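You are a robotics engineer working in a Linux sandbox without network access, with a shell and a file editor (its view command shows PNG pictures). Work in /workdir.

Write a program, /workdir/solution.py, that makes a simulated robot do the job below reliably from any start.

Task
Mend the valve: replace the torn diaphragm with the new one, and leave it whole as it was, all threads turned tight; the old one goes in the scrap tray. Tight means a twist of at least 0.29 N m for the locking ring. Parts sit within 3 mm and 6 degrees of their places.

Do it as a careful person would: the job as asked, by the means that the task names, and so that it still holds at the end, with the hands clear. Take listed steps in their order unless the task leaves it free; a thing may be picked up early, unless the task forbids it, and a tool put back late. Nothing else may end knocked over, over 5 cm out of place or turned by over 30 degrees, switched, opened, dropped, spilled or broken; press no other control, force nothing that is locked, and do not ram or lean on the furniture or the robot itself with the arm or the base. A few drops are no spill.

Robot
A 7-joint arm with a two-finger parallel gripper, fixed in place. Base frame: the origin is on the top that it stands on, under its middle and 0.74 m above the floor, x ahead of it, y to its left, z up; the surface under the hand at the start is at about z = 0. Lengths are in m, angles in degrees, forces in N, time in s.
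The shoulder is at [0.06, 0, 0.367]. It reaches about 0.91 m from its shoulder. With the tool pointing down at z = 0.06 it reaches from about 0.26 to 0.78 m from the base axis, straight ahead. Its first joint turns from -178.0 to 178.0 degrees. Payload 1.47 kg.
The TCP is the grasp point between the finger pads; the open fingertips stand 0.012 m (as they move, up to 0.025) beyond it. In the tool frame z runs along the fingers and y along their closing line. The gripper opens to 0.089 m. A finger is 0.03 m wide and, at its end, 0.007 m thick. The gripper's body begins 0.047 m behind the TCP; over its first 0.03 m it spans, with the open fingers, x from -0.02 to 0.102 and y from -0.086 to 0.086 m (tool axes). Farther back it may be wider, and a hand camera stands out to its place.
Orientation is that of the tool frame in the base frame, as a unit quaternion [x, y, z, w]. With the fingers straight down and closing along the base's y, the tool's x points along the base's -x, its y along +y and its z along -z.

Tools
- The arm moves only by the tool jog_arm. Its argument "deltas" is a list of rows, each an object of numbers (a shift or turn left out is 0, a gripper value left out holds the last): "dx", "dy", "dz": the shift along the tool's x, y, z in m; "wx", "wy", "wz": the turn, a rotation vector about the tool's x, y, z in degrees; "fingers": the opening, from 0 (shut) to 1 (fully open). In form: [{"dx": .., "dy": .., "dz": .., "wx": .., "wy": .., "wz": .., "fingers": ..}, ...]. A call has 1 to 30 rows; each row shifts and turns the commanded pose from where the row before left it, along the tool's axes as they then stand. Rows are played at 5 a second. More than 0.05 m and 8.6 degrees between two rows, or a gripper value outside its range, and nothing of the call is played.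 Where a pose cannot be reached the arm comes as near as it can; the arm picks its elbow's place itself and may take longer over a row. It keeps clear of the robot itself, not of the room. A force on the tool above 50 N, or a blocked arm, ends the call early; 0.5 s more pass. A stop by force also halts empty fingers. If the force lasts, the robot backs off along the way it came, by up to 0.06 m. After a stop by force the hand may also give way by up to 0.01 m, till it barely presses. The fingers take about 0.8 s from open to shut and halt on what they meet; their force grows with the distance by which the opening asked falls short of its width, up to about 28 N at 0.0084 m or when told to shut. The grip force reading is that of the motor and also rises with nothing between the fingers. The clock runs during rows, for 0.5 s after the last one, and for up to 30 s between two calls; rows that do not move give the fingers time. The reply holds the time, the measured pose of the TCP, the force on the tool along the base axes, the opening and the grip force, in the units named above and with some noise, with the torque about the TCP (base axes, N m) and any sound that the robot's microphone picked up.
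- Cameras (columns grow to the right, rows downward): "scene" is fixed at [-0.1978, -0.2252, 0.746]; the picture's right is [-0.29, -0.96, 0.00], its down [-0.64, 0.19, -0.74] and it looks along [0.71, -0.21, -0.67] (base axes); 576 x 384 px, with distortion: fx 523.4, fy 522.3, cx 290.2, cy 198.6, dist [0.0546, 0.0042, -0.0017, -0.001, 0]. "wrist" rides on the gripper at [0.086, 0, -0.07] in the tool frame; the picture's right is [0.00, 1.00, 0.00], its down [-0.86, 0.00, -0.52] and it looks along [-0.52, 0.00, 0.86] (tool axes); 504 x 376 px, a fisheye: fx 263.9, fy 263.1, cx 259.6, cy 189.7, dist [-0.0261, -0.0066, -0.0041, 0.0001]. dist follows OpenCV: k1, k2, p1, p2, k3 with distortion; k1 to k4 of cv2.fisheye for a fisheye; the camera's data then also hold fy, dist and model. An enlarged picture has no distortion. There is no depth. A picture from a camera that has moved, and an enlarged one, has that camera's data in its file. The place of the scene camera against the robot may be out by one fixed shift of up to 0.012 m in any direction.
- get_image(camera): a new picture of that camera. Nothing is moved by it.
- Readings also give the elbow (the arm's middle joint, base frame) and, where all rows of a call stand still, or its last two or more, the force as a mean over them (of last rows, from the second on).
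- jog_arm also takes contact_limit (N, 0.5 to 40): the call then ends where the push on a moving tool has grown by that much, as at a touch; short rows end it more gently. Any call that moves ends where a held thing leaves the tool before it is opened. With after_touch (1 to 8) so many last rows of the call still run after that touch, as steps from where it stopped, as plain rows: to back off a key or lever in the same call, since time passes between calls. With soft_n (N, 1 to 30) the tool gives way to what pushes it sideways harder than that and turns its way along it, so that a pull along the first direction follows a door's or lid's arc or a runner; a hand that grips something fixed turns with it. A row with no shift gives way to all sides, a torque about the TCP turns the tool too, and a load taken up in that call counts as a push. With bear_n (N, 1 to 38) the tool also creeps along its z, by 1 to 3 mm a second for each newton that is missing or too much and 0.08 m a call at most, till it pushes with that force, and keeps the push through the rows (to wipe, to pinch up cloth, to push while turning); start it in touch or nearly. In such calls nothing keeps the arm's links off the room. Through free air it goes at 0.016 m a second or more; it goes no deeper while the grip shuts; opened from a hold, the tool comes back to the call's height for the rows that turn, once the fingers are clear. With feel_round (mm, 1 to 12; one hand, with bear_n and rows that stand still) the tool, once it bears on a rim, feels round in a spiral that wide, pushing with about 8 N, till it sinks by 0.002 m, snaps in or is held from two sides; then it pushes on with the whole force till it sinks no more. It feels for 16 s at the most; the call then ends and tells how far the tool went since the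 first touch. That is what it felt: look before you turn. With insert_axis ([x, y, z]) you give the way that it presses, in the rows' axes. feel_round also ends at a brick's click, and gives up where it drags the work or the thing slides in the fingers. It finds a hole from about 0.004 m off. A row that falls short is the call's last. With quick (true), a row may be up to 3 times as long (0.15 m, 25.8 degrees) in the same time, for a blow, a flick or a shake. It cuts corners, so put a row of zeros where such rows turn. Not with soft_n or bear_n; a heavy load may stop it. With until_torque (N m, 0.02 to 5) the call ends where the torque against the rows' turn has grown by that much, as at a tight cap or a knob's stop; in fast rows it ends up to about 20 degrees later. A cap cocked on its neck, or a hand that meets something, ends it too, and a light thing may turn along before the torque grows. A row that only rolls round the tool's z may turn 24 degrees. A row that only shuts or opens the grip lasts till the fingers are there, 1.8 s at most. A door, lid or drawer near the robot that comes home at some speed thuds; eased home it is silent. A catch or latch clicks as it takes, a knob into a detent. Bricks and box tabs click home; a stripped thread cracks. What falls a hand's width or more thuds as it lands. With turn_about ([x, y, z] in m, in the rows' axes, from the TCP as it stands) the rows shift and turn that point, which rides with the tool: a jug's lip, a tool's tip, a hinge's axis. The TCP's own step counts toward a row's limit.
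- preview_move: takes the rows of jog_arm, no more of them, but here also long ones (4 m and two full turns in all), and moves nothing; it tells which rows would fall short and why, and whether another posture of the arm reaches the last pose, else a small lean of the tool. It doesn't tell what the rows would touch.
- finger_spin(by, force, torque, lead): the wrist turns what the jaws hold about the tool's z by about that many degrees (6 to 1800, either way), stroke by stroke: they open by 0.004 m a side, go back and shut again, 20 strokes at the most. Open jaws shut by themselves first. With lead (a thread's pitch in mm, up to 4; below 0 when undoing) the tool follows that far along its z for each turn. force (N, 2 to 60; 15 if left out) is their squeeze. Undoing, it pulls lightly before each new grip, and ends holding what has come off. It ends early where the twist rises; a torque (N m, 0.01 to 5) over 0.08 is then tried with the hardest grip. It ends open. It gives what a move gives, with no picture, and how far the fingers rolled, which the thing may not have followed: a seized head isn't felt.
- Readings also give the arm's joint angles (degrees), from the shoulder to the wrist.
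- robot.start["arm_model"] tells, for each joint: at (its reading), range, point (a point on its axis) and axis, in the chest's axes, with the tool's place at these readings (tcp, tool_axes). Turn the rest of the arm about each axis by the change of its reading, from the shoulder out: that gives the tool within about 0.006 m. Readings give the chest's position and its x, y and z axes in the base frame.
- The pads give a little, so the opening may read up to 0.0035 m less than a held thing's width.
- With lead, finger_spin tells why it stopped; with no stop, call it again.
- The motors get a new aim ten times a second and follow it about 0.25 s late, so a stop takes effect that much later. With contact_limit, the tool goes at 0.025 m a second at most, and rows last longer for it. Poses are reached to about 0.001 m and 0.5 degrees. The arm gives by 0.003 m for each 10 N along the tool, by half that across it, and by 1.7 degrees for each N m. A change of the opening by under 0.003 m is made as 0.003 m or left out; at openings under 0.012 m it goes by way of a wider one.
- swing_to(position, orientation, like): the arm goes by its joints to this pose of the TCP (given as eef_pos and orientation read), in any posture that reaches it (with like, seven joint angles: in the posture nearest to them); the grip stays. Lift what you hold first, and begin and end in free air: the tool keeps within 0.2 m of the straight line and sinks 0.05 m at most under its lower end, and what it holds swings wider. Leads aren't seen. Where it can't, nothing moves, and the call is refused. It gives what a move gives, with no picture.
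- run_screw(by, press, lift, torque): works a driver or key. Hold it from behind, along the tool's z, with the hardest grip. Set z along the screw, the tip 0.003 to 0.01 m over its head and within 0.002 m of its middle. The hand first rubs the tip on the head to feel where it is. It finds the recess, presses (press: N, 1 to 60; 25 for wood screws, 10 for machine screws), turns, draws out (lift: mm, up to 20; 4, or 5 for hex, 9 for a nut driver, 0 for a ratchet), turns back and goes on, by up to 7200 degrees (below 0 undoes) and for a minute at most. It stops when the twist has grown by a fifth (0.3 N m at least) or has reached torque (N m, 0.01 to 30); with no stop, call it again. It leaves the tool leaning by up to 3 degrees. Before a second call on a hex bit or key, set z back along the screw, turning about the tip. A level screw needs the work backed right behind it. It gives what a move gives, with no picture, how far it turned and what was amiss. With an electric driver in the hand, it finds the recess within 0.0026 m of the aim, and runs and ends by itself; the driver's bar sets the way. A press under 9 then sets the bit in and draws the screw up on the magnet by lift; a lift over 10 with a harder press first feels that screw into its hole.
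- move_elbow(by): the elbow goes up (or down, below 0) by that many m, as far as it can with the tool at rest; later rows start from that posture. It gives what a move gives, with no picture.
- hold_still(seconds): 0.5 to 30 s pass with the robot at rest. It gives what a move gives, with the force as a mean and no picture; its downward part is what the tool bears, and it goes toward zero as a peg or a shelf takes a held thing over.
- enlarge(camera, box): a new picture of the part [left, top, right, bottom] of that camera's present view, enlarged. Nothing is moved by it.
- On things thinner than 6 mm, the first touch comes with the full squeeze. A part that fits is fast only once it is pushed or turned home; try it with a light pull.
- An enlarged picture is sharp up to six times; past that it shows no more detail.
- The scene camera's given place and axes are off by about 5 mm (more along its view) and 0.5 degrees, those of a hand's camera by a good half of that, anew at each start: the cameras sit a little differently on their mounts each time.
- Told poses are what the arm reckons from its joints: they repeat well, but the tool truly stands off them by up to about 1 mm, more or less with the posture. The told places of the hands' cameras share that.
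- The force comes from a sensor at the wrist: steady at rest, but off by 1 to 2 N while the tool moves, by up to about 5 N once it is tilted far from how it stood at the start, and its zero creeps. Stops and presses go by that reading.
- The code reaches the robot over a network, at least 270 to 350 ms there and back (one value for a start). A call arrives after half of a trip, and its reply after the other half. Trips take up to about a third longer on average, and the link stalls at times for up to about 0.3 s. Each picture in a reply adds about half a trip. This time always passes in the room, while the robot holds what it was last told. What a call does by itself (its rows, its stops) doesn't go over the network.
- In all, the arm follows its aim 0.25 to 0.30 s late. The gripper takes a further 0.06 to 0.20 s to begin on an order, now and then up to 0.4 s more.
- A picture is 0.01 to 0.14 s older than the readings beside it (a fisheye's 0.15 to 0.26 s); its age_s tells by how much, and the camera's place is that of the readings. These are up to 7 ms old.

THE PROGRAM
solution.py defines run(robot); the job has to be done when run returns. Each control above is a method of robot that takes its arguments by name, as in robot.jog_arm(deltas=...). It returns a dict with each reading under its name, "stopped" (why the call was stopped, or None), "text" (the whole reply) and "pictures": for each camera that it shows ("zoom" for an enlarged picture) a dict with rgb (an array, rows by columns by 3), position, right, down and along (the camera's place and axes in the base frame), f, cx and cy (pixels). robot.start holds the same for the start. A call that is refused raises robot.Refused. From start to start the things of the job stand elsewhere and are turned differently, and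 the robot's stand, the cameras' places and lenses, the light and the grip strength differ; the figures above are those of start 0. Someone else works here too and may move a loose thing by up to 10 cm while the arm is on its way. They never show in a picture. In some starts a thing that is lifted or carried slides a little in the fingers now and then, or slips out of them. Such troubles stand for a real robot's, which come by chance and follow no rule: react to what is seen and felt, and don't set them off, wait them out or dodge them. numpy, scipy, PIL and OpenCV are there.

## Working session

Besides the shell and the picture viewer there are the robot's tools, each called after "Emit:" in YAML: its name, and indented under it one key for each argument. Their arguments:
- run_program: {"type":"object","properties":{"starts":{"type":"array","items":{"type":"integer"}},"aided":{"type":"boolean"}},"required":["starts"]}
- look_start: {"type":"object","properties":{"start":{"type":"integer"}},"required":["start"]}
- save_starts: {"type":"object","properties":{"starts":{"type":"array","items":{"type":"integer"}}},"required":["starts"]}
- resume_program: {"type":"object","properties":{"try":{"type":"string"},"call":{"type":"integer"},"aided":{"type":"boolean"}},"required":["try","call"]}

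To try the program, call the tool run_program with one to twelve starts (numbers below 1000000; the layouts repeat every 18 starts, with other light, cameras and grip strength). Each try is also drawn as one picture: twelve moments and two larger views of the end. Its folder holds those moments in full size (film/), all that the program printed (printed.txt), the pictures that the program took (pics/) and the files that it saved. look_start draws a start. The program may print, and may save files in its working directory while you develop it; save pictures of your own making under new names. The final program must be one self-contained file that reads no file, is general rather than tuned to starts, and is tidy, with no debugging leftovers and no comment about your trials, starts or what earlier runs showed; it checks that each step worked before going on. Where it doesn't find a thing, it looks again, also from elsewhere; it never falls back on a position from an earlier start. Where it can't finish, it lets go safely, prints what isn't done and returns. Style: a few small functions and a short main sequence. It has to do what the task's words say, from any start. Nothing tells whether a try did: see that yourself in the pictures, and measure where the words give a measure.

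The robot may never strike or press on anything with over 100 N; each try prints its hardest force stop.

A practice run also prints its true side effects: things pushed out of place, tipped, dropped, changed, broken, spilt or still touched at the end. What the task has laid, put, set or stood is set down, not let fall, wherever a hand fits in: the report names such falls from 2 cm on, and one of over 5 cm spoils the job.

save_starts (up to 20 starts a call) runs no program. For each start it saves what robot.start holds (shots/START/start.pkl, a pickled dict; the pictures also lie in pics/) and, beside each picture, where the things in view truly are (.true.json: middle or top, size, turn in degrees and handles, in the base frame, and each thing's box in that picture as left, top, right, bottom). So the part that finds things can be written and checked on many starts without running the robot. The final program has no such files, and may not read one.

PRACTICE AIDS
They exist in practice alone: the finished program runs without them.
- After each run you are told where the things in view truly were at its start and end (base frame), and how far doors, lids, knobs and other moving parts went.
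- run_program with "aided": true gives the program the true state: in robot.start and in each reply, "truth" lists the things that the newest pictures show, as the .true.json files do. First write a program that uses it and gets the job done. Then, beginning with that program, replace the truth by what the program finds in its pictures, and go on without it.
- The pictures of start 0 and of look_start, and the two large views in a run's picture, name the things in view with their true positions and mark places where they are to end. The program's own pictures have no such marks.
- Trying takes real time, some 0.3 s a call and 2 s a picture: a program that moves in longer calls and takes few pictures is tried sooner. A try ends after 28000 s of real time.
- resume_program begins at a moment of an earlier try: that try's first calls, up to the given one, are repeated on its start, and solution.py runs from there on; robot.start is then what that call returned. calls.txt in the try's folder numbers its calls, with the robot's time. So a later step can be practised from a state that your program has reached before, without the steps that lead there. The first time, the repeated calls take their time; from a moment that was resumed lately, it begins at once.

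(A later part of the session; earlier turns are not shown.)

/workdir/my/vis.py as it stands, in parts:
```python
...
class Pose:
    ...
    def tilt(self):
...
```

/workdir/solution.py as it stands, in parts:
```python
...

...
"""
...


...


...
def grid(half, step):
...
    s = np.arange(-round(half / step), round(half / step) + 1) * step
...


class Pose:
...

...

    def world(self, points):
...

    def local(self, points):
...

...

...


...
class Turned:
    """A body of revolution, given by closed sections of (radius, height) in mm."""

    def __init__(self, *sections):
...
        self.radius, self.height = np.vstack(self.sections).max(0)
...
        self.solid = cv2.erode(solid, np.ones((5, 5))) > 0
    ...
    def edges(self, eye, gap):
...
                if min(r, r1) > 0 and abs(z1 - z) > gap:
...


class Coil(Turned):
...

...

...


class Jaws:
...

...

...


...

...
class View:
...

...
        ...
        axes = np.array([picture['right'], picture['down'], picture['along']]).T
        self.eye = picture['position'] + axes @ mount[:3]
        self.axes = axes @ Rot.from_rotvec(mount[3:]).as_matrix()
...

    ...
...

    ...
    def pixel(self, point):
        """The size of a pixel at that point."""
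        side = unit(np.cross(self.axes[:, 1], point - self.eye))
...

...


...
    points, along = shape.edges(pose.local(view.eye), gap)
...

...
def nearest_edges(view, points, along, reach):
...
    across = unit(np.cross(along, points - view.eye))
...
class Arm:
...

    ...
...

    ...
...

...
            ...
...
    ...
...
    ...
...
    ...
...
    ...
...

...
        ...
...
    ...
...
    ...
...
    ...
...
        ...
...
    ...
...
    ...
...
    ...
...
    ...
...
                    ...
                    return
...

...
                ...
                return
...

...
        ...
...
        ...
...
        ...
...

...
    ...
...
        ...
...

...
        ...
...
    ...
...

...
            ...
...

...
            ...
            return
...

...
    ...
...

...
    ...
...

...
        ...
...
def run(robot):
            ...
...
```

View /workdir/my/t.png

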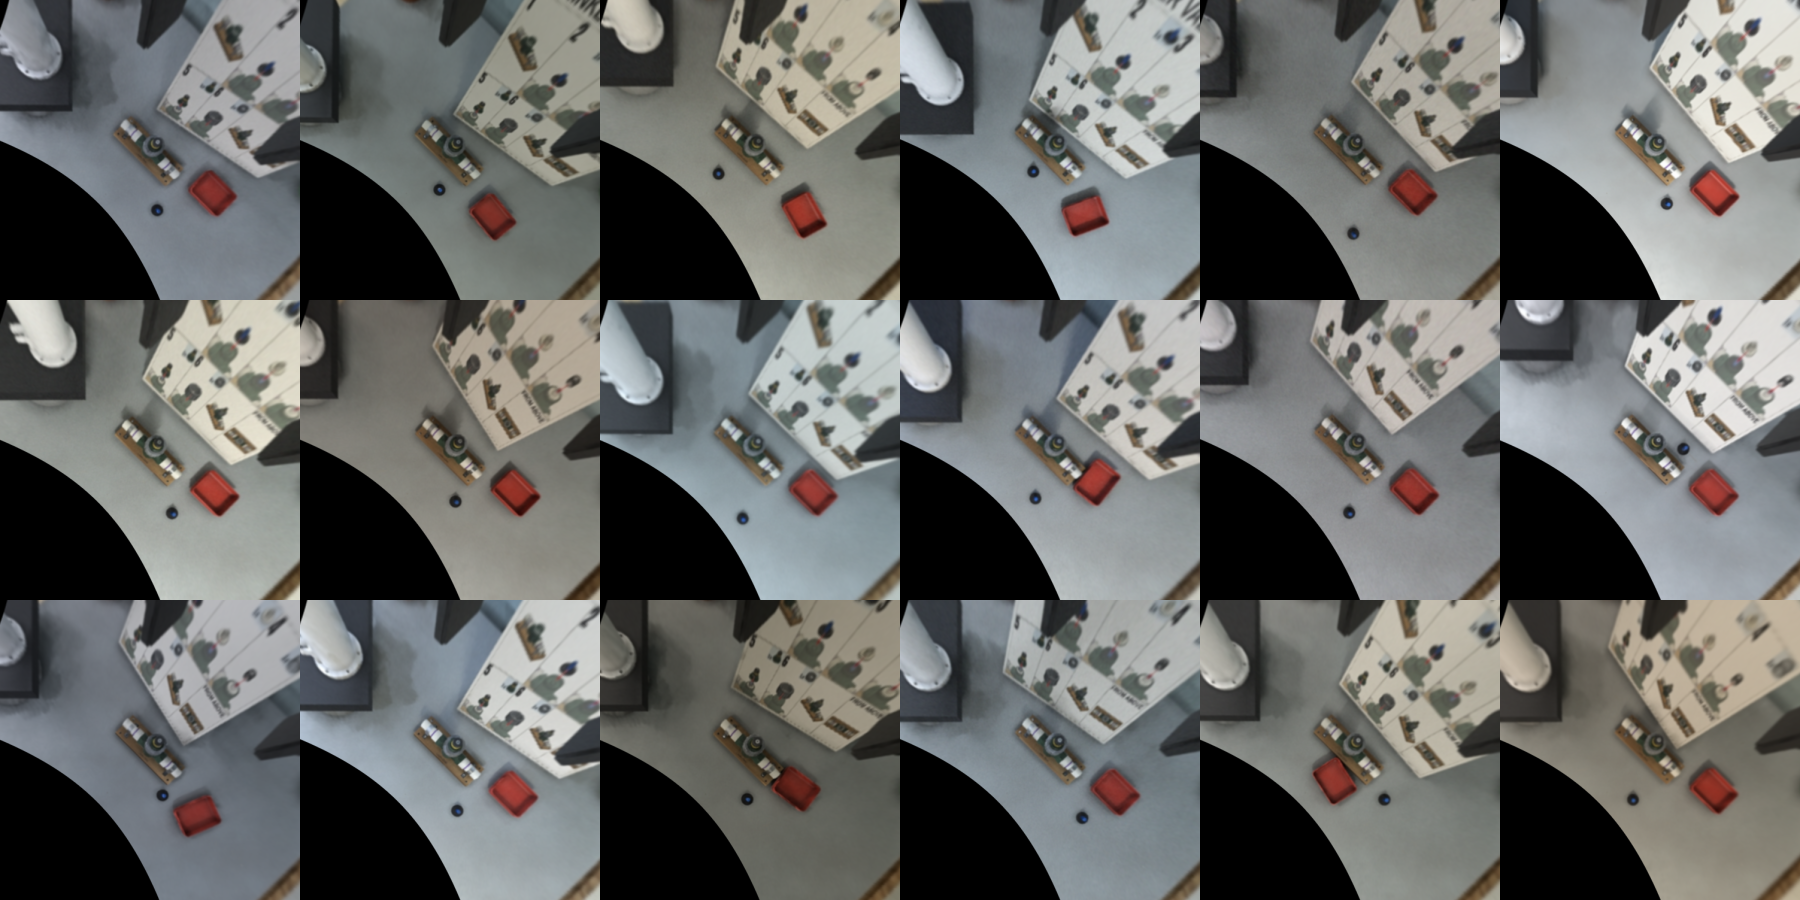

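```bash
cd /workdir && cat > my/core.py <<'E'
"""Mend the valve: take it apart, scrap the torn diaphragm, and rebuild it round the new one.

All parts are round. They are located by drawing their known shapes onto the edges in the hand
camera's pictures. Lengths are in m and angles in degrees, unless a comment says otherwise.
"""
from dataclasses import dataclass

import cv2
import numpy as np
from scipy.optimize import least_squares
from scipy.spatial.transform import Rotation as Rot

MM = 0.001
UP = np.array([0.0, 0.0, 1.0])
FLAT = np.array([1.0, 1.0, 0.0])


class Trouble(Exception):
    """A step did not work."""


# ---------------------------------------------------------------- geometry

def unit(v):
    return v / np.maximum(np.linalg.norm(v, axis=-1, keepdims=True), 1e-12)


def apart(a, b):
    """The level distance between points."""
    return np.linalg.norm((a - b) * FLAT, axis=-1)


def heading(angle):
    return np.stack([np.cos(np.radians(angle)), np.sin(np.radians(angle)), 0.0 * angle], -1)


def bearing(v):
    return np.degrees(np.arctan2(v[1], v[0]))


def grid(half, step):
    """A level square of points round the origin."""
    s = np.arange(-round(half / step), round(half / step) + 1) * step
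    return np.dstack([*np.meshgrid(s, s), np.zeros((len(s), len(s)))])


class Pose:
    """The place of a part's foot, or of the TCP, and how it is turned."""

    def __init__(self, pos, rot=Rot.identity()):
        self.pos, self.rot = np.array(pos, float), rot
        self.axis = rot.apply(UP)
        self.tilt = np.degrees(np.arccos(np.clip(self.axis[2], -1, 1)))

    def world(self, points):
        return points @ self.rot.as_matrix().T + self.pos

    def local(self, points):
        return (points - self.pos) @ self.rot.as_matrix()

    def __mul__(self, other):
        return Pose(self.world(other.pos), self.rot * other.rot)

    def inv(self):
        return Pose(self.local(np.zeros(3)), self.rot.inv())


# ---------------------------------------------------------------- shapes

class Turned:
    """A body of revolution, given by closed sections of (radius, height) in mm."""

    def __init__(self, *sections):
        self.sections = [np.array(s) * MM for s in sections]
        self.radius, self.height = np.vstack(self.sections).max(0)
        solid = np.zeros((700, 400), np.uint8)
        for section in self.sections:
            cv2.fillPoly(solid, [np.round(section * 1e4 + [0, 100]).astype(np.int32)], 1)
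        self.solid = cv2.erode(solid, np.ones((5, 5))) > 0

    def holds(self, p):
        r = np.minimum(np.hypot(p[..., 0], p[..., 1]) * 1e4, 399)
        return self.solid[np.clip(p[..., 2] * 1e4 + 100, 0, 699).astype(int), r.astype(int)]

    def edges(self, eye, gap):
        """Points and directions along the rims, and along the flanks' outlines as seen from eye."""
        points, along = [], []
        for section in self.sections:
            for (r, z), (r1, z1) in zip(section, np.roll(section, -1, 0)):
                out = heading(np.linspace(0, 360, int(2 * np.pi * r / gap), endpoint=False))
                points.append(r * out + z * UP)
                along.append(np.cross(UP, out))
                if min(r, r1) > 0 and abs(z1 - z) > gap:
                    cos = (r + (r1 - r) * (eye[2] - z) / (z1 - z)) / apart(eye, 0)
                    share = np.arange(gap / 2, abs(z1 - z), gap)[:, None] / abs(z1 - z)
                    for side in (-1, 1) if abs(cos) < 1 else ():
                        out = heading(bearing(eye) + side * np.degrees(np.arccos(cos)))
                        flank = (r1 - r) * out + (z1 - z) * UP
                        points.append(r * out + z * UP + share * flank)
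                        along.append(0 * share + unit(flank))
        return np.vstack(points), np.vstack(along)


class Coil(Turned):
    """A coil spring, sizes in mm: a tube whose edges are those of its two flat end turns."""

    def __init__(self, radius, wire, height):
        inner, outer = radius - 0.6 * wire, radius + 0.6 * wire
        super().__init__([(inner, wire), (outer, wire), (outer, height - wire), (inner, height - wire)])
        self.mid, self.wire = radius * MM, wire * MM
        self.radius, self.height = self.mid + self.wire, height * MM

    def edges(self, eye, gap):
        turn = self.mid * heading(np.arange(0, 360, np.degrees(gap / self.mid)))
        line = np.vstack([turn + z * UP for z in (self.wire, self.height - self.wire)])
        along = unit(np.cross(UP, line))
        side = self.wire * unit(np.cross(along, line - eye))
        return np.vstack([line + side, line - side]), np.vstack([along, along])


class Jaws:
    """The two fingers at some opening, in the tool's frame."""

    def __init__(self, opening):
        self.opening = opening
        self.tip = np.interp(opening, [0, 0.018, 0.04, 0.062, 0.089], [0.025, 0.0257, 0.0247, 0.021, 0.0125])

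    def holds(self, p):
        beside = abs(p[..., 1]) - self.opening / 2
        return (abs(p[..., 0]) < 0.015) & (p[..., 2] < self.tip) & (beside > 0) & (beside < 0.015)


@dataclass(eq=False)
class Part:
    name: str
    shape: Turned
    width: float    # between the fingers that hold it
    opening: float  # of the fingers that go round it
    tips: float     # height of the fingertips over its foot
    seat: float     # height of its foot over the valve's seat, when fitted
    mouth: float    # that height where it begins to go on


def raised(section, by):
    return [(r, z + by) for r, z in section]


DIAPHRAGM_SECTION = [(0, 0), (20.55, 0), (20.55, 4), (6, 4), (6, 20.45), (4.5, 22), (0, 22)]
PLATE_SECTION = [(6.3, 0), (19.45, 0), (19.45, 3), (9, 3), (9, 14), (6.3, 14)]
RING_SECTION = [(27, 0), (28.5, 0), (28.5, 23), (27.5, 24), (20.9, 24), (20.9, 15), (27, 15)]
BONNET_SECTION = [(0, 0), (25.35, 0), (25.35, 5), (20, 5), (19, 17), (16, 20), (12.95, 20), (12.95, 25.5),
                  (12.95, 33.9), (12.95, 39.4), (11.45, 41), (5, 41), (1.9, 41), (0, 41)]
BODY = Turned([(0, -4), (25.3, -4), (25.3, 6), (22.4, 6), (21.4, 5), (21.4, 0), (9, 0), (6.9, 0), (0, 0)])
WHOLE_VALVE = Turned(raised(BONNET_SECTION, 6), raised(RING_SECTION, -4))

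TORN = Part('torn diaphragm', Turned(DIAPHRAGM_SECTION), 0.010, 0.028, 0.009, 0.0, 0.006)
NEW = Part('new diaphragm', Turned(DIAPHRAGM_SECTION), 0.010, 0.028, 0.009, 0.0, 0.006)
PLATE = Part('support plate', Turned(PLATE_SECTION), 0.018, 0.032, 0.005, 0.004, 0.022)
SPRING = Part('valve spring', Coil(11.25, 0.8, 14), 0.0248, 0.038, 0.002, 0.007, 0.020)
BONNET = Part('valve bonnet', Turned(BONNET_SECTION), 0.026, 0.044, 0.021, 0.006, 0.022)
RING = Part('locking ring', Turned(RING_SECTION), 0.0595, 0.076, 0.002, -0.004, 0.012)

SEAT_HEIGHT = 0.066     # of the valve's seat over the table
PIPE_HEIGHT = 0.042     # of the pipe's axis
THREAD, PITCH = 0.006, 0.0025
TIGHT = 0.4             # N m, with a margin over the 0.29 asked
TRAY_SIZE, TRAY_RIM, TRAY_FLOOR = np.array([0.10, 0.13]), 0.024, 0.004
LOOKOUT = 0.34          # a height of the TCP that clears all that stands on the table


# ---------------------------------------------------------------- seeing

class View:
    """A picture with its camera; mount is the camera's shift and turn (rad) off its told place."""

    def __init__(self, picture, mount=np.zeros(6)):
        self.picture = picture
        axes = np.array([picture['right'], picture['down'], picture['along']]).T
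        self.eye = picture['position'] + axes @ mount[:3]
        self.axes = axes @ Rot.from_rotvec(mount[3:]).as_matrix()
        self.rgb = cv2.GaussianBlur(picture['rgb'].astype(np.float32), (0, 0), 0.8)

    def project(self, points):
        lens, q = self.picture, (points - self.eye) @ self.axes
        xy = q[..., :2] / np.maximum(q[..., 2:], MM)
        if lens.get('model') == 'fisheye':
            angle = np.arctan(np.linalg.norm(xy, axis=-1, keepdims=True))
            xy = unit(xy) * angle * np.polyval([*lens['dist'][::-1], 1], angle ** 2)
        return (xy * [lens['f'], lens.get('fy', lens['f'])] + [lens['cx'], lens['cy']]).astype(np.float32)

    def sample(self, points, image=None):
        """The colours at a table of points; black outside the picture."""
        return cv2.remap(self.rgb if image is None else image, self.project(points), None, cv2.INTER_LINEAR)

    def shows(self, points):
        uv = self.project(points)
        return ((uv > 2) & (uv < np.array(self.rgb.shape[1::-1]) - 3)).all(-1)

    def pixel(self, point):
        """The size of a pixel at that point."""
        side = unit(np.cross(self.axes[:, 1], point - self.eye))
        return MM / np.linalg.norm(self.project(point + MM * side) - self.project(point))

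    def edge_map(self, blur):
        """The edges' directions as doubled angles, about 1 long on any clear edge."""
        gx, gy = (cv2.Sobel(self.rgb, cv2.CV_32F, *order, scale=1 / 8) for order in ((1, 0), (0, 1)))
        noise = (0.03 * (self.rgb.mean(2) + 40)) ** 2
        doubled = np.dstack([(gx * gx - gy * gy).sum(2), (2 * gx * gy).sum(2)])
        return cv2.GaussianBlur(doubled / ((gx * gx + gy * gy).sum(2) + noise)[..., None], (0, 0), blur)


def outline(view, shape, pose, others, gap):
    """The shape's edges that neither it nor the other (shape, pose) pairs hide from the camera."""
    points, along = shape.edges(pose.local(view.eye), gap)
    points, along = pose.world(points), pose.rot.apply(along)
    rays = points[:, None] + unit(view.eye - points)[:, None] * np.arange(0.4, 60, 0.7)[:, None] * MM
    seen = np.ones(len(points), bool)
    for solid, place in [(shape, pose), *others]:
        seen &= ~solid.holds(place.local(rays)).any(1)
    return points[seen], along[seen]


def best_shift(view, edge_map, shape, pose, shifts, others=()):
    """The shifted pose whose outline runs best along the picture's edges, and its score."""
    points, along = outline(view, shape, pose, others, 3 * MM)
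    if len(points) < 10:
        return pose, 0.0
    u, v = unit(view.project(points + MM * along) - view.project(points)).T
    shifts = shifts.reshape(-1, 3)
    scores = (view.sample(points + shifts[:, None], edge_map) * np.c_[v * v - u * u, -2 * u * v]).sum(2).mean(1)
    return Pose(pose.pos + shifts[scores.argmax()], pose.rot), scores.max()


def nearest_edges(view, points, along, reach):
    """For each outline point: the way across it, how far that way the picture has an edge, and how clear."""
    across = unit(np.cross(along, points - view.eye))
    step = 0.7 * view.pixel(points.mean(0))
    s = np.arange(-int(reach / step) - 2, int(reach / step) + 3) * step
    line = points[:, None] + across[:, None] * s[:, None]
    colour = np.mean([view.sample(line + along[:, None] * step * k) for k in (-2, 0, 2)], 0)
    slope = np.linalg.norm(colour[:, 2:] - colour[:, :-2], axis=2)
    before, peak, after, s = slope[:, :-2], slope[:, 1:-1], slope[:, 2:], s[2:-2]
    contrast = peak / (colour[:, 2:-2].mean(2) + 40)
    contrast *= (peak >= before) & (peak > after) & (contrast > 0.03) & view.shows(points)[:, None]
    best = np.arange(len(points)), (np.minimum(contrast, 0.3) ** 0.7 * np.exp(-(s / reach) ** 2)).argmax(1)
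    nudge = (after - before)[best] / np.maximum(2 * (2 * peak - before - after)[best], 1e-6)
    return across, s[best[1]] + step * np.clip(nudge, -1, 1), np.minimum(contrast[best] / 0.1, 1)


def refine(view, shape, pose, rise, tilt, others=()):
    """Draw the outline onto the picture's edges, letting the pose give by about rise and tilt.
    Returns the pose and the share of its outline that the picture bears out."""
    stiffness = 1 / np.array([5 * MM, 5 * MM, rise, np.radians(tilt), np.radians(tilt)]) ** 2
    moved = np.zeros(5)
    for reach in np.array([1.3, 1.0, 0.7, 0.5, 0.4]) * max(MM, 3 * view.pixel(pose.pos)):
        points, along = outline(view, shape, pose, others, 1.2 * MM)
        if len(points) < 20:
            return pose, 0.0
        across, offset, clear = nearest_edges(view, points, along, reach)
        slopes = np.c_[across, np.cross(points - pose.pos, across)[:, :2]]
        step = np.zeros(5)
        for _ in range(5):
            weight = clear / (1 + (2 * (offset - slopes @ step) / reach) ** 2) ** 2
            pull = slopes.T * weight * 640 / len(points) / reach ** 2
            step = np.linalg.solve(pull @ slopes + np.diag(stiffness), pull @ offset - stiffness * moved)
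        moved += step
        pose = Pose(pose.pos + step[:3], Rot.from_rotvec([*step[3:], 0]) * pose.rot)
    return pose, np.mean(clear * (abs(offset - slopes @ step) < reach / 2))


def locate(view, shape, guess, half=8 * MM, rise=MM, tilt=1, others=()):
    """The shape's pose near a guess, and the share of its outline that the picture bears out."""
    edge_map = view.edge_map(max(0.3 * MM / view.pixel(guess.pos), 0.5))
    pose, _ = best_shift(view, edge_map, shape, guess, grid(half, 0.5 * MM), others)
    return refine(view, shape, pose, rise, tilt, others)


def candidates(view, shape, rests, half, count):
    """The likeliest poses of the shape in a square round each of the poses in which it may rest."""
    tile, found = 0.06, []
    edge_map = view.edge_map(max(MM / view.pixel(rests[0].pos), 0.3))
    for rest in rests:
        for middle in rest.pos + grid(half, tile).reshape(-1, 3):
            if view.shows(middle):
                found.append(best_shift(view, edge_map, shape, Pose(middle, rest.rot), grid(tile / 2, 2 * MM)))
    return [pose for pose, _ in sorted(found, key=lambda entry: -entry[1])[:count]]


def right_colour(view, part, pose):
    """The two diaphragms have one shape, but only the new one has a blue stem."""
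    red, _, blue = np.median(view.sample(pose.world(grid(2 * MM, MM) + 0.02 * UP)), (0, 1))
    return part not in (NEW, TORN) or (blue > 1.4 * red) == (part is NEW)


def find_tray(view, near):
    """The red tray's middle, with x along its short side; None if the picture doesn't show it."""
    step = 2 * MM
    cells = grid(0.45, step) + near * FLAT + TRAY_RIM / 2 * UP
    red, green, blue = np.moveaxis(view.sample(cells), 2, 0)
    mask = ((red > 2 * green + 5) & (red > 1.6 * blue)).astype(np.uint8)
    mask = cv2.morphologyEx(mask, cv2.MORPH_OPEN, np.ones((3, 3)))
    for contour in cv2.findContours(mask, cv2.RETR_EXTERNAL, cv2.CHAIN_APPROX_SIMPLE)[0]:
        (x, y), size, angle = cv2.minAreaRect(contour)
        if (abs(np.sort(size) * step - TRAY_SIZE) < 0.018).all():
            middle = (cells[0, 0] + [x * step, y * step, 0]) * FLAT + TRAY_FLOOR * UP
            return Pose(middle, Rot.from_euler('z', angle + 90 * (size[0] > size[1]), degrees=True))


def pipe_bearing(view, valve):
    """The direction through the valve in which the picture has a white line on a darker ground."""
    angles = np.arange(0.0, 180.0)
    lengths = np.r_[np.arange(-0.1, -0.055, 0.004), np.arange(0.055, 0.1, 0.004)]
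    lines = valve * FLAT + PIPE_HEIGHT * UP + heading(angles)[:, None] * lengths[:, None]
    white = [view.sample(lines + heading(angles + 90)[:, None] * side).min(2).mean(1) for side in (-0.02, 0, 0.02)]
    return angles[np.argmax(2 * white[1] - white[0] - white[2])]


def clutter(view, spot):
    """The share of the table round a spot that doesn't look bare."""
    colour = view.sample(spot + grid(0.04, 0.004)) + 10
    table = np.median(view.rgb, (0, 1)) + 10
    shade = np.log(colour / table)
    stained = np.ptp(shade, axis=2) > 0.25
    edged = np.hypot(*np.gradient(shade.mean(2))) > 0.08
    return np.mean(stained | edged | (shade.mean(2) < -0.8))


# ---------------------------------------------------------------- the arm

def pointing_down(yaw, point):
    """The tool's turn for working at a point: straight down, or leaning out where that is too far."""
    lean = np.clip((apart(point, 0) - 0.745) / 0.27, 0, 0.5) * unit(np.cross(point, UP))
    return Rot.from_rotvec(lean) * Rot.from_euler('z', yaw, degrees=True) * Rot.from_quat([0, 1, 0, 0])


class Arm:
    """The robot's controls, in the base frame."""

    def __init__(self, robot):
        self.robot, self.reply = robot, robot.start
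        self.aim = self.start = self.tool
        self.mount = np.zeros(6)
        self.held = None

    @property
    def tool(self):
        return Pose(self.reply['eef_pos'], Rot.from_quat(self.reply['orientation']))

    @property
    def width(self):
        return self.reply['gripper_width']

    def jog(self, rows, **options):
        """Play rows. True if a guard among the options stopped them."""
        self.reply = self.robot.jog_arm(deltas=rows, **options)
        stopped = self.reply['stopped']
        if stopped or 'bear_n' in options:
            turned = 'bear_n' in options or any(row.get('wz') for row in rows)
            self.aim = Pose(self.tool.pos, self.tool.rot if turned else self.aim.rot)
        if self.held and abs(self.width - self.held.width) > 0.004:
            part, self.held = self.held, None
            raise Trouble(f'the {part.name} slipped out of the fingers')
        if stopped and 'asked' not in stopped:
            raise Trouble(f'the arm was stopped: {stopped}')
        return bool(stopped)

    def move(self, pos=None, rot=None, step=0.03, turn=8, **guard):
        """Go straight to a pose. True if a guard stopped the move."""
        goal = Pose(self.aim.pos if pos is None else pos, self.aim.rot if rot is None else rot)
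        shift, twist = goal.pos - self.aim.pos, (self.aim.rot.inv() * goal.rot).as_rotvec(degrees=True)
        count = int(np.ceil(max(np.linalg.norm(shift) / step, np.linalg.norm(twist) / turn) - 1e-3))
        twist = np.where(abs(twist) < 1e-3, 0, twist)
        rows = []
        for i in range(count):
            now = self.aim.rot * Rot.from_rotvec(twist * i / count, degrees=True)
            values = np.r_[now.inv().apply(shift), twist] / count
            rows.append(dict(zip(('dx', 'dy', 'dz', 'wx', 'wy', 'wz'), values.tolist())))
        self.aim = goal
        return any(self.jog(rows[i:i + 30], **guard) for i in range(0, count, 30))

    def settle(self, pos, within=0.4 * MM):
        """Go to a point, and take out what the joints' play leaves over."""
        self.move(pos)
        for _ in range(6):
            error = pos - self.tool.pos
            if apart(error, 0) < within and abs(error[2]) < MM:
                break
            self.move(self.aim.pos + 0.6 * error, step=0.01)

    def lower_to(self, height, step=2 * MM, force=3):
        """Go straight down to a height. True if the tool touched something on the way."""
        return self.move(self.aim.pos + (height - self.tool.pos[2]) * UP, step=step, contact_limit=force)

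    def rise_to(self, height):
        if height > self.aim.pos[2] + MM:
            self.move(self.aim.pos * FLAT + height * UP, step=0.01 if self.held else 0.02)

    def fingers(self, opening):
        if opening:
            self.held = None
        self.jog([{'fingers': opening / 0.089}])

    def swing(self, pos, yaw):
        """Go to a place high over the table in a relaxed posture."""
        self.rise_to(LOOKOUT)
        roll = (bearing(pos) - yaw) % 360 - 180
        self.reply = self.robot.swing_to(position=pos.tolist(), orientation=pointing_down(yaw, pos).as_quat().tolist(),
                                         like=[float(bearing(pos)), 0, 0, 110, 0, 70, float(roll)])
        self.aim = self.tool

    def picture(self):
        return View(self.robot.get_image(camera='wrist')['pictures']['wrist'], self.mount)

    def zoom(self, point, half):
        """An enlarged picture from the hand camera of what lies within half of a point."""
        lens, since = self.robot.start['pictures']['wrist'], self.tool * self.start.inv()
        axes = {name: since.rot.apply(lens[name]) for name in ('right', 'down', 'along')}
        camera = View({**lens, **axes, 'position': since.world(lens['position'])}, self.mount)
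        size = np.array(lens['rgb'].shape[1::-1])
        middle, span = np.clip(camera.project(point), 0, size), max(half / camera.pixel(point), 42)
        box = np.clip([middle - span, middle + span], 0, size).astype(int).ravel().tolist()
        return View(self.robot.enlarge(camera='wrist', box=box)['pictures']['zoom'], self.mount)


# ---------------------------------------------------------------- the bench

class Bench:
    """What is known of the things on the table, and how to get about among them."""

    def __init__(self, robot):
        self.arm = Arm(robot)
        self.valve = self.tray = self.overview = None
        self.yaw = 0.0          # the hand's usual turn, with its camera on the valve's open side
        self.places = {}        # the last known pose of each part
        self.stack = []         # the parts in the valve, from the bottom up
        self.in_hand = None     # the held part's pose in the tool's frame
        self.shunned = []       # spots on the table where something was in the way

    def obstacles(self, but=None):
        """Upright cylinders round all that is known to stand about: (middle of the top, radius)."""
        foot = self.valve * FLAT
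        things = [(self.valve + BODY.height * UP, BODY.radius)]
        things += [(foot + s * heading(self.yaw + 90) + top * UP, radius)
                   for s in np.arange(-0.11, 0.12, 0.02) for top, radius in ((0.02, 0.045), (0.062, 0.022))]
        things += [(self.tray.world(np.array([x, y, TRAY_RIM])), 0.022)
                   for x in (-0.03, 0, 0.03) for y in (-0.045, -0.015, 0.015, 0.045)]
        things += [(pose.pos + part.shape.height * UP, part.shape.radius)
                   for part, pose in self.places.items() if part not in (but, self.arm.held)]
        return things

    def travel(self, pos, rot):
        """Go to a pose by a way on which the fingers and their load clear everything."""
        arm = self.arm
        if apart(pos, arm.aim.pos) > 0.01 or (rot * arm.aim.rot.inv()).magnitude() > 0.1:
            hanging = self.in_hand.pos[2] if arm.held else Jaws(arm.width).tip
            arm.rise_to(max(pos[2], max(top[2] for top, _ in self.obstacles()) + hanging + 0.015))
            arm.move(pos * FLAT + arm.aim.pos[2] * UP, rot)
        arm.move(pos, rot, step=0.02)

    def roomiest_turn(self, part, tcp):
        """The turn of the hand nearest to the usual one that leaves it room round a part."""
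        if part in self.stack:
            return pointing_down(self.yaw, tcp)
        tops, radii = map(np.array, zip(*self.obstacles(but=part)))
        tip = Jaws(part.width).tip
        boxes = [(-0.015, 0.015, part.opening / 2 + 0.01, tip), (-0.018, 0.018, part.opening / 2 + 0.03, tip - 0.025),
                 (-0.025, 0.102, 0.086, -0.047)]

        def room(yaw):
            x, y, z = Pose(tcp, pointing_down(yaw, tcp)).local(tops).T
            gaps = [np.maximum(np.hypot(x - np.clip(x, back, front), y - np.clip(y, -side, side)) - radii, z - end)
                    for back, front, side, end in boxes]
            return min(np.min(gaps), 0.006) - 1e-5 * abs(yaw - self.yaw)
        return pointing_down(max(self.yaw + np.arange(-45, 136, 15), key=room), tcp)

    def free_spot(self):
        """A bare spot on the table near the valve, on its open side and clear of all else."""
        tops, radii = map(np.array, zip(*self.obstacles(), *[(spot, 0.03) for spot in self.shunned]))
        spots = [spot for spot in self.valve * FLAT + grid(0.36, 0.015).reshape(-1, 3)
                 if (self.valve - spot) @ heading(self.yaw) > 0.12 and 0.34 < apart(spot, 0) < 0.72
                 and (apart(tops, spot) - radii).min() > 0.065]
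        if not spots:
            raise Trouble('there is no room on the table')
        return min(spots, key=lambda spot: apart(spot, self.valve) + 2 * clutter(self.overview, spot))

    def in_the_way(self, but):
        """What may hide a part from the camera."""
        arm = self.arm
        things = [(Jaws(arm.width), arm.tool), (BODY, Pose(self.valve))]
        things += [(part.shape, pose) for part, pose in self.places.items() if part is not but]
        return [(shape, pose) for shape, pose in things if apart(pose.pos, arm.tool.pos) < 0.1]

    def spot(self, view, part, guess, **slack):
        """Look for a part near a guess in a picture, and note where it is. None if it isn't there."""
        pose, share = locate(view, part.shape, guess, others=self.in_the_way(but=part), **slack)
        if share > 0.45 and right_colour(view, part, pose):
            self.places[part] = pose
            return pose

    def inspect(self, part, guess=None, **slack):
        """Take a close picture of a part, and note where it is. None if it isn't there."""
        guess = guess or self.places[part]
        view = self.arm.zoom(guess.world(part.shape.height / 2 * UP), part.shape.radius + 0.016)
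        return self.spot(view, part, guess, **slack)

    def lookouts(self, around):
        """Take the hand to one place after another from which the camera looks down round a point."""
        for shift in [0 * UP, *(0.14 * heading(self.yaw + np.array([180.0, 90, -90, 0])))]:
            pos = (around + shift) * FLAT
            pos = unit(pos) * np.clip(apart(pos, 0), 0.33, 0.68) + LOOKOUT * UP
            self.arm.rise_to(LOOKOUT)
            self.arm.move(pos, pointing_down(self.yaw, pos))
            yield (around + shift) * FLAT

    def search(self, part, around):
        """Find a part that isn't where it was expected."""
        for middle in self.lookouts(around):
            view = self.arm.zoom(middle, 0.17)
            for guess in candidates(view, part.shape, [Pose(middle)], 0.15, 4):
                if self.inspect(part, guess, rise=2 * MM):
                    return
        raise Trouble(f'the {part.name} cannot be found')


# ---------------------------------------------------------------- the survey

def find_valve(bench):
    """Find the valve and its open side, and bring the hand over it."""
    arm, pictures = bench.arm, bench.arm.robot.start['pictures']

    def views():
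        yield from (View(pictures[camera]) for camera in ('wrist', 'scene'))
        for angle in (0.0, -50.0, 50.0):
            arm.swing(0.42 * heading(angle) + 0.4 * UP, angle + 45)
            yield arm.picture()

    for view in views():
        for guess in candidates(view, WHOLE_VALVE, [Pose([0.4, 0, SEAT_HEIGHT])], 0.54, 1):
            pose, share = refine(view, WHOLE_VALVE, guess, 3 * MM, 0.1)
            if share < 0.42:
                continue
            yaw = pipe_bearing(view, pose.pos) - 90
            bench.yaw = yaw + 180 * (heading(yaw) @ (pose.pos - pictures['scene']['position']) < 0)
            arm.swing(pose.pos * FLAT - 0.06 * heading(bench.yaw) + 0.4 * UP, bench.yaw)
            bench.overview = arm.picture()
            guess = candidates(bench.overview, WHOLE_VALVE, [pose], 0.06, 1)[0]
            pose, share = locate(arm.zoom(guess.pos + 0.02 * UP, 0.06), WHOLE_VALVE, guess, rise=5 * MM)
            if share > 0.45:
                bench.valve = pose.pos
                return
    raise Trouble('the valve cannot be found')


def calibrate(bench):
    """Look at the valve from several sides; work out where it is and how the hand camera sits."""
    arm, middle, sightings = bench.arm, 0.03 * UP, []
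    for turn, height in ((0, 0.17), (-45, 0.085), (80, 0.085), (0, 0.085)):
        pos = bench.valve + height * UP
        arm.move(pos, pointing_down(bench.yaw + turn, pos), step=0.02)
        arm.reply = arm.robot.hold_still(seconds=0.5)
        view = arm.zoom(bench.valve + 0.02 * UP, 0.05)
        pose, share = locate(view, WHOLE_VALVE, Pose(bench.valve), half=0.012, rise=5 * MM, tilt=0.5)
        if share < 0.45:
            raise Trouble('the valve cannot be made out from close by')
        bench.valve = pose.pos
        sightings.append((view.picture, (pose.world(middle) - view.eye) @ view.axes))

    def misfit(x):
        views = [(View(picture, x[:6]), seen) for picture, seen in sightings]
        errors = [view.eye + view.axes @ seen - middle - [*x[6:], SEAT_HEIGHT] for view, seen in views]
        return np.r_[np.ravel(errors) / (0.2 * MM), x[:3] / (3 * MM), x[3:6] / np.radians(0.3)]
    best = least_squares(misfit, np.r_[arm.mount, bench.valve[:2]], x_scale=MM).x
    arm.mount, bench.valve = best[:6], np.r_[best[6:], SEAT_HEIGHT]


def survey(bench):
    """Find the valve, the tray and the new diaphragm."""
    find_valve(bench)
    view = bench.overview
    others = bench.lookouts(bench.valve)
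    while True:
        bench.tray = bench.tray or find_tray(view, bench.valve)
        if NEW not in bench.places:
            guesses = candidates(view, NEW.shape, [Pose(bench.valve * FLAT)], 0.42, 4)
            any(bench.inspect(NEW, guess, rise=3 * MM) for guess in guesses)
        if bench.tray and NEW in bench.places:
            break
        if next(others, None) is None:
            raise Trouble('the scrap tray or the new diaphragm cannot be found')
        view = bench.arm.picture()
    calibrate(bench)
    bench.stack = [TORN, PLATE, SPRING, BONNET, RING]
    bench.places.update({part: Pose(bench.valve + part.seat * UP) for part in bench.stack})


# ---------------------------------------------------------------- handling parts

def grip_point(part, foot):
    return foot + (part.tips + Jaws(part.width).tip) * UP


def reach_round(bench, part):
    """Bring the open fingers round a part, following it if it has been moved."""
    arm = bench.arm
    for _ in range(5):
        expected = bench.places[part].pos
        tcp = grip_point(part, expected)
        clear = (part.shape.height - part.tips + 0.012 + 0.025 * (part is RING and part in bench.stack)) * UP
        if abs(arm.width - part.opening) > 0.003:
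            arm.fingers(part.opening)
        bench.travel(tcp + clear, bench.roomiest_turn(part, tcp))
        pose = bench.inspect(part, half=0.012, tilt=3)
        if pose is None:
            bench.search(part, expected)
            continue
        foot = pose.pos
        if part in bench.stack:
            foot = (foot + bench.valve * FLAT + foot[2] * UP) / 2
        tcp = grip_point(part, foot)
        arm.settle(tcp + clear)
        touched = arm.lower_to(tcp[2], step=4 * MM)
        if not touched and bench.inspect(part, tilt=3) and apart(bench.places[part].pos, pose.pos) < 1.5 * MM:
            arm.settle(tcp)
            return
        arm.rise_to(tcp[2] + clear[2])
    raise Trouble(f'the fingers cannot get round the {part.name}')


def close_on(bench, part):
    """Shut the fingers, and check by their opening that they have the part."""
    arm = bench.arm
    arm.fingers(0)
    if abs(arm.width - part.width) > 0.003:
        raise Trouble(f'the fingers missed the {part.name}')
    bench.in_hand = arm.tool.inv() * bench.places[part]
    bench.in_hand.pos[1] = 0


def look_at_load(bench):
    """Hold the load over the valve; see how it sits in the fingers, and that all is in place under it."""
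    arm, part = bench.arm, bench.arm.held
    top = max([bench.valve[2] + BODY.height] + [bench.places[p].pos[2] + p.shape.height for p in bench.stack])
    foot = bench.valve * FLAT + (top + 0.02) * UP
    rot = pointing_down(bench.yaw, foot)
    bench.travel(foot - rot.apply(bench.in_hand.pos), rot)
    view = arm.zoom(foot, 0.055)
    held = bench.spot(view, part, arm.tool * bench.in_hand, half=0.005, rise=3 * MM, tilt=5)
    if held:
        bench.in_hand = arm.tool.inv() * held
    else:
        bench.places[part] = arm.tool * bench.in_hand
    if bench.stack:
        return is_seated(bench, bench.stack[-1], view)
    pose, share = locate(view, BODY, Pose(bench.valve), half=0.003, others=[(part.shape, bench.places[part])])
    if share > 0.45:
        bench.valve[:2] = pose.pos[:2]
    return True


def is_seated(bench, part, view=None):
    """Whether a picture shows the part level in its place in the valve."""
    home = Pose(bench.valve + part.seat * UP)
    view = view or bench.arm.zoom(home.pos + part.shape.height / 2 * UP, 0.04)
    pose = bench.spot(view, part, home, half=0.005, rise=2 * MM, tilt=4)
    return bool(pose) and apart(pose.pos, home.pos) < 2.5 * MM and abs(pose.pos - home.pos)[2] < 1.5 * MM and pose.tilt < 4


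def take(bench, part):
    """Get a part into the hand, from the table or out of the valve."""
    arm = bench.arm
    if arm.held is part:
        return
    reach_round(bench, part)
    close_on(bench, part)
    if part is RING and part in bench.stack:
        unscrew(bench)
    arm.held = part
    if part in bench.stack:
        bench.stack.remove(part)
        arm.rise_to(arm.aim.pos[2] + 0.01)
        if not look_at_load(bench):
            raise Trouble(f'the {bench.stack[-1].name} is not in its place')


def let_go(bench):
    """Open the fingers and draw them up off the part."""
    arm, part = bench.arm, bench.arm.held
    bench.places[part] = Pose((arm.tool * bench.in_hand).pos)
    arm.fingers(part.opening)
    arm.rise_to(arm.aim.pos[2] + part.shape.height - part.tips + 0.015)


def set_down(bench, foot):
    """Lower the load till it stands at that point, and let go."""
    arm = bench.arm
    rot = pointing_down(bench.yaw, foot)
    tcp = foot - rot.apply(bench.in_hand.pos)
    bench.travel(tcp + 0.03 * UP, rot)
    arm.lower_to(tcp[2] + 0.008, step=5 * MM) or arm.lower_to(tcp[2] - 0.006, step=1.5 * MM)
    if arm.tool.pos[2] > tcp[2] + 0.008:
        bench.shunned.append(foot)
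        raise Trouble(f'something is in the way of the {arm.held.name}')
    let_go(bench)


def insert(bench, part):
    """Lower the held part into its place in the valve; the ring goes as far as its thread."""
    arm = bench.arm
    look_at_load(bench)
    axis = bench.valve
    if part in (PLATE, SPRING):
        axis = bench.places[bench.stack[-1]].pos
    elif part is RING:
        axis = (axis + bench.places[BONNET].pos) / 2
    rot, lean = arm.aim.rot, np.cross((arm.tool * bench.in_hand).axis, UP)
    if np.linalg.norm(lean) > np.radians(2):
        rot = Rot.from_rotvec(lean) * rot
    tcp = axis * FLAT + bench.valve[2] * UP - (rot * arm.aim.rot.inv() * arm.tool.rot).apply(bench.in_hand.pos)
    arm.move(tcp * FLAT + arm.aim.pos[2] * UP, rot)
    home = tcp[2] + part.seat + THREAD * (part is RING)
    if not arm.lower_to(tcp[2] + part.mouth + 0.003, step=5 * MM):
        arm.settle(tcp + (part.mouth + 0.002) * UP)
        arm.lower_to(home - 0.003, step=1.5 * MM)
    if arm.tool.pos[2] > home + 1.2 * MM:
        arm.jog([{}] * 15, bear_n=5, soft_n=1)
    if arm.tool.pos[2] > home + 2 * MM:
        raise Trouble(f'the {part.name} does not go home')


# ---------------------------------------------------------------- the thread

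STROKE = (-35, 85)      # the hand's turns between which it works the ring
LEAD = PITCH * (STROKE[1] - STROKE[0]) / 360


def regrip_ring(bench, turn, height):
    """Open the fingers, turn the hand, and take the ring afresh."""
    arm = bench.arm
    arm.fingers(RING.opening)
    arm.move(rot=pointing_down(bench.yaw + turn, bench.valve), turn=8)
    arm.settle(bench.valve * FLAT + height * UP, within=0.6 * MM)
    arm.fingers(0)


def unscrew(bench):
    """Turn the ring back, stroke by stroke, till a light pull lifts it."""
    arm = bench.arm
    height = arm.tool.pos[2]
    free = grip_point(RING, bench.valve + (RING.seat + THREAD) * UP)[2]
    for _ in range(14):
        regrip_ring(bench, STROKE[0], height)
        height = min(height + LEAD, free + LEAD)
        arm.move(arm.aim.pos * FLAT + height * UP, pointing_down(bench.yaw + STROKE[1], bench.valve))
        if height > free - LEAD:
            if not arm.move(arm.aim.pos + 0.005 * UP, step=MM, contact_limit=4):
                return
            arm.move(arm.aim.pos * FLAT + height * UP)
    raise Trouble('the locking ring does not come off')


def screw_down(bench):
    """Turn the ring back till its thread drops in, then on till the twist shows it tight."""
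    arm = bench.arm
    arm.jog([{'wz': -STROKE[1] / 5}] * 5, bear_n=4, soft_n=1)
    height, arm.held = arm.tool.pos[2], None
    end = grip_point(RING, bench.valve + RING.seat * UP)[2]
    for _ in range(14):
        height = max(height - LEAD, end - LEAD)
        if arm.move(arm.aim.pos * FLAT + height * UP, pointing_down(bench.yaw + STROKE[0], bench.valve),
                    turn=4 if height < end + LEAD else 8, until_torque=0.3):
            break
        regrip_ring(bench, STROKE[1], height)
    twists = [0.0]
    for _ in range(12):
        arm.move(rot=arm.aim.rot * Rot.from_euler('z', 1.5, degrees=True))
        twists.append(arm.reply['torque'][2])
        if min(twists[-2:]) > TIGHT:
            return
    raise Trouble('the locking ring does not get tight')


# ---------------------------------------------------------------- the job

def park(bench, part):
    """Take a part out of the valve and stand it on the table."""
    take(bench, part)
    set_down(bench, bench.free_spot())


def scrap(bench, part):
    """Lay a part in the scrap tray."""
    arm = bench.arm
    take(bench, part)

    def target():
        spots = bench.tray.world(grid(1, 0.25).reshape(-1, 3) * [0.012, 0.025, 0])
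        return min(spots, key=lambda spot: apart(spot, bench.tray.pos) + 5 * max(apart(spot, 0), 0.745))
    over = target() + 0.13 * UP
    bench.travel(over, pointing_down(bench.yaw, over))
    bench.tray = find_tray(arm.picture(), over) or bench.tray
    set_down(bench, target())
    arm.rise_to(over[2])
    bench.tray = find_tray(arm.picture(), over) or bench.tray
    pose = bench.inspect(part, rise=2 * MM, tilt=3)
    if not pose or (abs(bench.tray.local(pose.pos)) > [*(TRAY_SIZE / 2 - 0.015), 0.004]).any():
        raise Trouble(f'the {part.name} is not in the tray')


def fit(bench, part):
    """Put a part into the valve, and see that it sits right."""
    take(bench, part)
    insert(bench, part)
    bench.stack.append(part)
    if part is RING:
        screw_down(bench)
        bench.arm.fingers(RING.opening)
        bench.arm.rise_to(bench.valve[2] + 0.09)
        bench.arm.move(rot=pointing_down(bench.yaw, bench.valve))
    else:
        let_go(bench)
    if not is_seated(bench, part):
        raise Trouble(f'the {part.name} does not sit right')


def back_off(bench):
    """Draw the hand up out of the work, with its load if it has one."""
    arm = bench.arm
    if not arm.held and arm.reply['grip_force'] > 3:
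        arm.fingers(min(arm.width + 0.016, 0.089))
    arm.rise_to(0.15)


def persist(bench, step, part, tries=4):
    """Do a step; back off and try again where it fails."""
    for _ in range(tries - 1):
        try:
            return step(bench, part)
        except Trouble as trouble:
            print(f'Trying again, as {trouble}.')
            back_off(bench)
    step(bench, part)


def run(robot):
    bench = Bench(robot)
    steps = [(park, RING), (park, BONNET), (park, SPRING), (park, PLATE), (scrap, TORN),
             (fit, NEW), (fit, PLATE), (fit, SPRING), (fit, BONNET), (fit, RING)]
    try:
        survey(bench)
        while steps:
            persist(bench, *steps[0])
            steps.pop(0)
        print('The valve is mended.')
    except (Trouble, robot.Refused) as trouble:
        print(f'Stopped, as {trouble}. Not done:', ', '.join(f'{step.__name__} the {part.name}' for step, part in steps))
        back_off(bench)
        if bench.arm.held:
            set_down(bench, bench.free_spot())
    bench.arm.rise_to(0.22)
E
cat > my/dev.py <<'E'


# ======== development wrapper (not part of the final program)
import pickle, traceback, sys
_T={}; _N=[0]; _LOG=open('log.txt','w'); _REC=[]; _B=[None]
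def _log(*a): print(*a,file=_LOG,flush=True)
def _f(v): return '['+' '.join(f'{x*1000:.1f}' for x in v)+']'
def _foot(t):
    c=np.array(t['centre']); h={'locking ring':.024,'valve bonnet':.041,'valve spring':.014,'support plate':.014}.get(t['name'],.022); return c-[0,0,h/2]
class _Proxy:
    def __init__(s,r): s.r=r; s.start=r.start; s.Refused=r.Refused; s.note(r.start); s.t=0
    def note(s,r):
        for t in r.get('truth') or []:
            if 'centre' not in t: continue
            o=_T.get(t['name']); _T[t['name']]=t
            b=_B[0]; held=b.arm.held if b else None
            if o and not (held and held.name==t['name']) and t['name']!='locking ring' and (np.abs(np.array(o['centre'])-t['centre']).max()>0.0025 or abs(o['tilt']-t['tilt'])>2):
                _log(f"      MOVED {t['name']} {_f(_foot(o))}->{_f(_foot(t))} tilt {t['tilt']}")
    def __getattr__(s,n):
        def f(**k):
            r=getattr(s.r,n)(**k); _N[0]+=1
            if 'eef_pos' in r:
                s.t=r['time']
                ex=[l for l in r['text'].split('\n') if l.split(':')[0] not in ('taken','time','eef_pos','orientation','force','mean force','torque','gripper_width','grip_force','joint angles','elbow','chest position','chest axes',"joints allow a turn about the tool's z of") and 'changed by as much' not in l and 'torque grew' not in l and 'of its own' not in l]
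                o=' '.join(f'{a}={b}' for a,b in k.items() if a not in('deltas','position','orientation','like'))
                _log(f"   #{_N[0]} t{s.t} {sys._getframe(1).f_code.co_name if n!='jog_arm' else len(k['deltas'])} {o} p{_f(r['eef_pos'])} w{r['gripper_width']*1000:.1f} F{r['force']} M{r['torque'][2]} {'STOP' if r['stopped'] else ''}",('NOTE '+' | '.join(ex)[:200]) if ex else '')
            s.note(r); return r
        return f
_locate=locate
def locate(view,shape,guess,**k):
    pose,share=_locate(view,shape,guess,**k)
    name=next((p.name for p in (TORN,NEW,PLATE,SPRING,BONNET,RING) if p.shape is shape),'body' if shape is BODY else 'whole')
    t=_T.get(name); fr=sys._getframe(1); who=[]
    while fr and len(who)<2:
        if fr.f_code.co_name not in('spot','inspect','<genexpr>'): who.append(fr.f_code.co_name)
        fr=fr.f_back
    _log(f"  SEE #{_N[0]} {name} {'<'.join(who)} share {share:.2f} at {_f(pose.pos)} tilt {pose.tilt:.1f} dguess {_f(pose.pos-guess.pos)}",f"err {_f(pose.pos-_foot(t))} ttilt {t['tilt']}" if t else '')
    _REC.append(dict(n=_N[0],name=name,who=who,cam={a:b for a,b in view.picture.items() if a!='rgb'},eye=view.eye,axes=view.axes,guess=(guess.pos,guess.rot.as_quat()),pose=(pose.pos,pose.rot.as_quat()),share=share,truth=t,
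        k={a:b for a,b in k.items() if a!='others'},others=[(s.opening if isinstance(s,Jaws) else next((p.name for p in (TORN,NEW,PLATE,SPRING,BONNET,RING) if p.shape is s),'body'),q.pos,q.rot.as_quat()) for s,q in k.get('others',())]))
    return pose,share
_persist=persist
def persist(bench,step,part,**k):
    _log('STEP',step.__name__,part.name,'call',_N[0]); return _persist(bench,step,part,**k)
_init=Bench.__init__
def _binit(s,r): _init(s,r); _B[0]=s
Bench.__init__=_binit
_cal=calibrate
def calibrate(b): _cal(b); _log('MOUNT',_f(b.arm.mount[:3]),np.degrees(b.arm.mount[3:]).round(2),'valve',_f(b.valve),'yaw',b.yaw)
_tinit=Trouble.__init__
def _ti(s,m): _tinit(s,m); _log('TROUBLE',_N[0],m)
Trouble.__init__=_ti
_run=run
def run(robot):
    try: _run(_Proxy(robot))
    finally: pickle.dump(_REC,open('rec.pkl','wb')); _log('END',_N[0])
E
cat my/core.py my/dev.py > solution.py; python3 -c "import solution"; rm -f log.txt; wc -l my/core.py
```

```text
859 my/core.py
```

Emit:
run_program:
  starts: [13]
  aided: true

```text
start 13: the program ran to its end; ended at 707 s after 418 calls; force stops 0; side effects: none; picture: runs/016_start13/film.png
truly, at the start (base frame, m): new diaphragm middle [0.416, -0.19, 0.011], turned -90.0 degrees; valve bonnet middle [0.304, -0.233, 0.093], turned -45.0 degrees; locking ring middle [0.304, -0.233, 0.074], turned -45.0 degrees; valve scrap top [0.516, -0.375, 0.004], turned -45.0 degrees
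truly, at the end (base frame, m): valve bonnet middle [0.304, -0.234, 0.093], turned -45.0 degrees; locking ring middle [0.304, -0.233, 0.074], turned -73.0 degrees; torn diaphragm middle [0.519, -0.374, 0.015], turned -45.0 degrees; valve scrap top [0.516, -0.375, 0.004], turned -45.0 degrees; leaflet middle [0.554, -0.095, 0.133], turned -39.0 degrees; scrap tray middle [0.516, -0.375, 0.012], turned -45.0 degrees
Trying again, as the valve spring is not in its place.
Trying again, as the valve spring does not go home.
The valve is mended.
```

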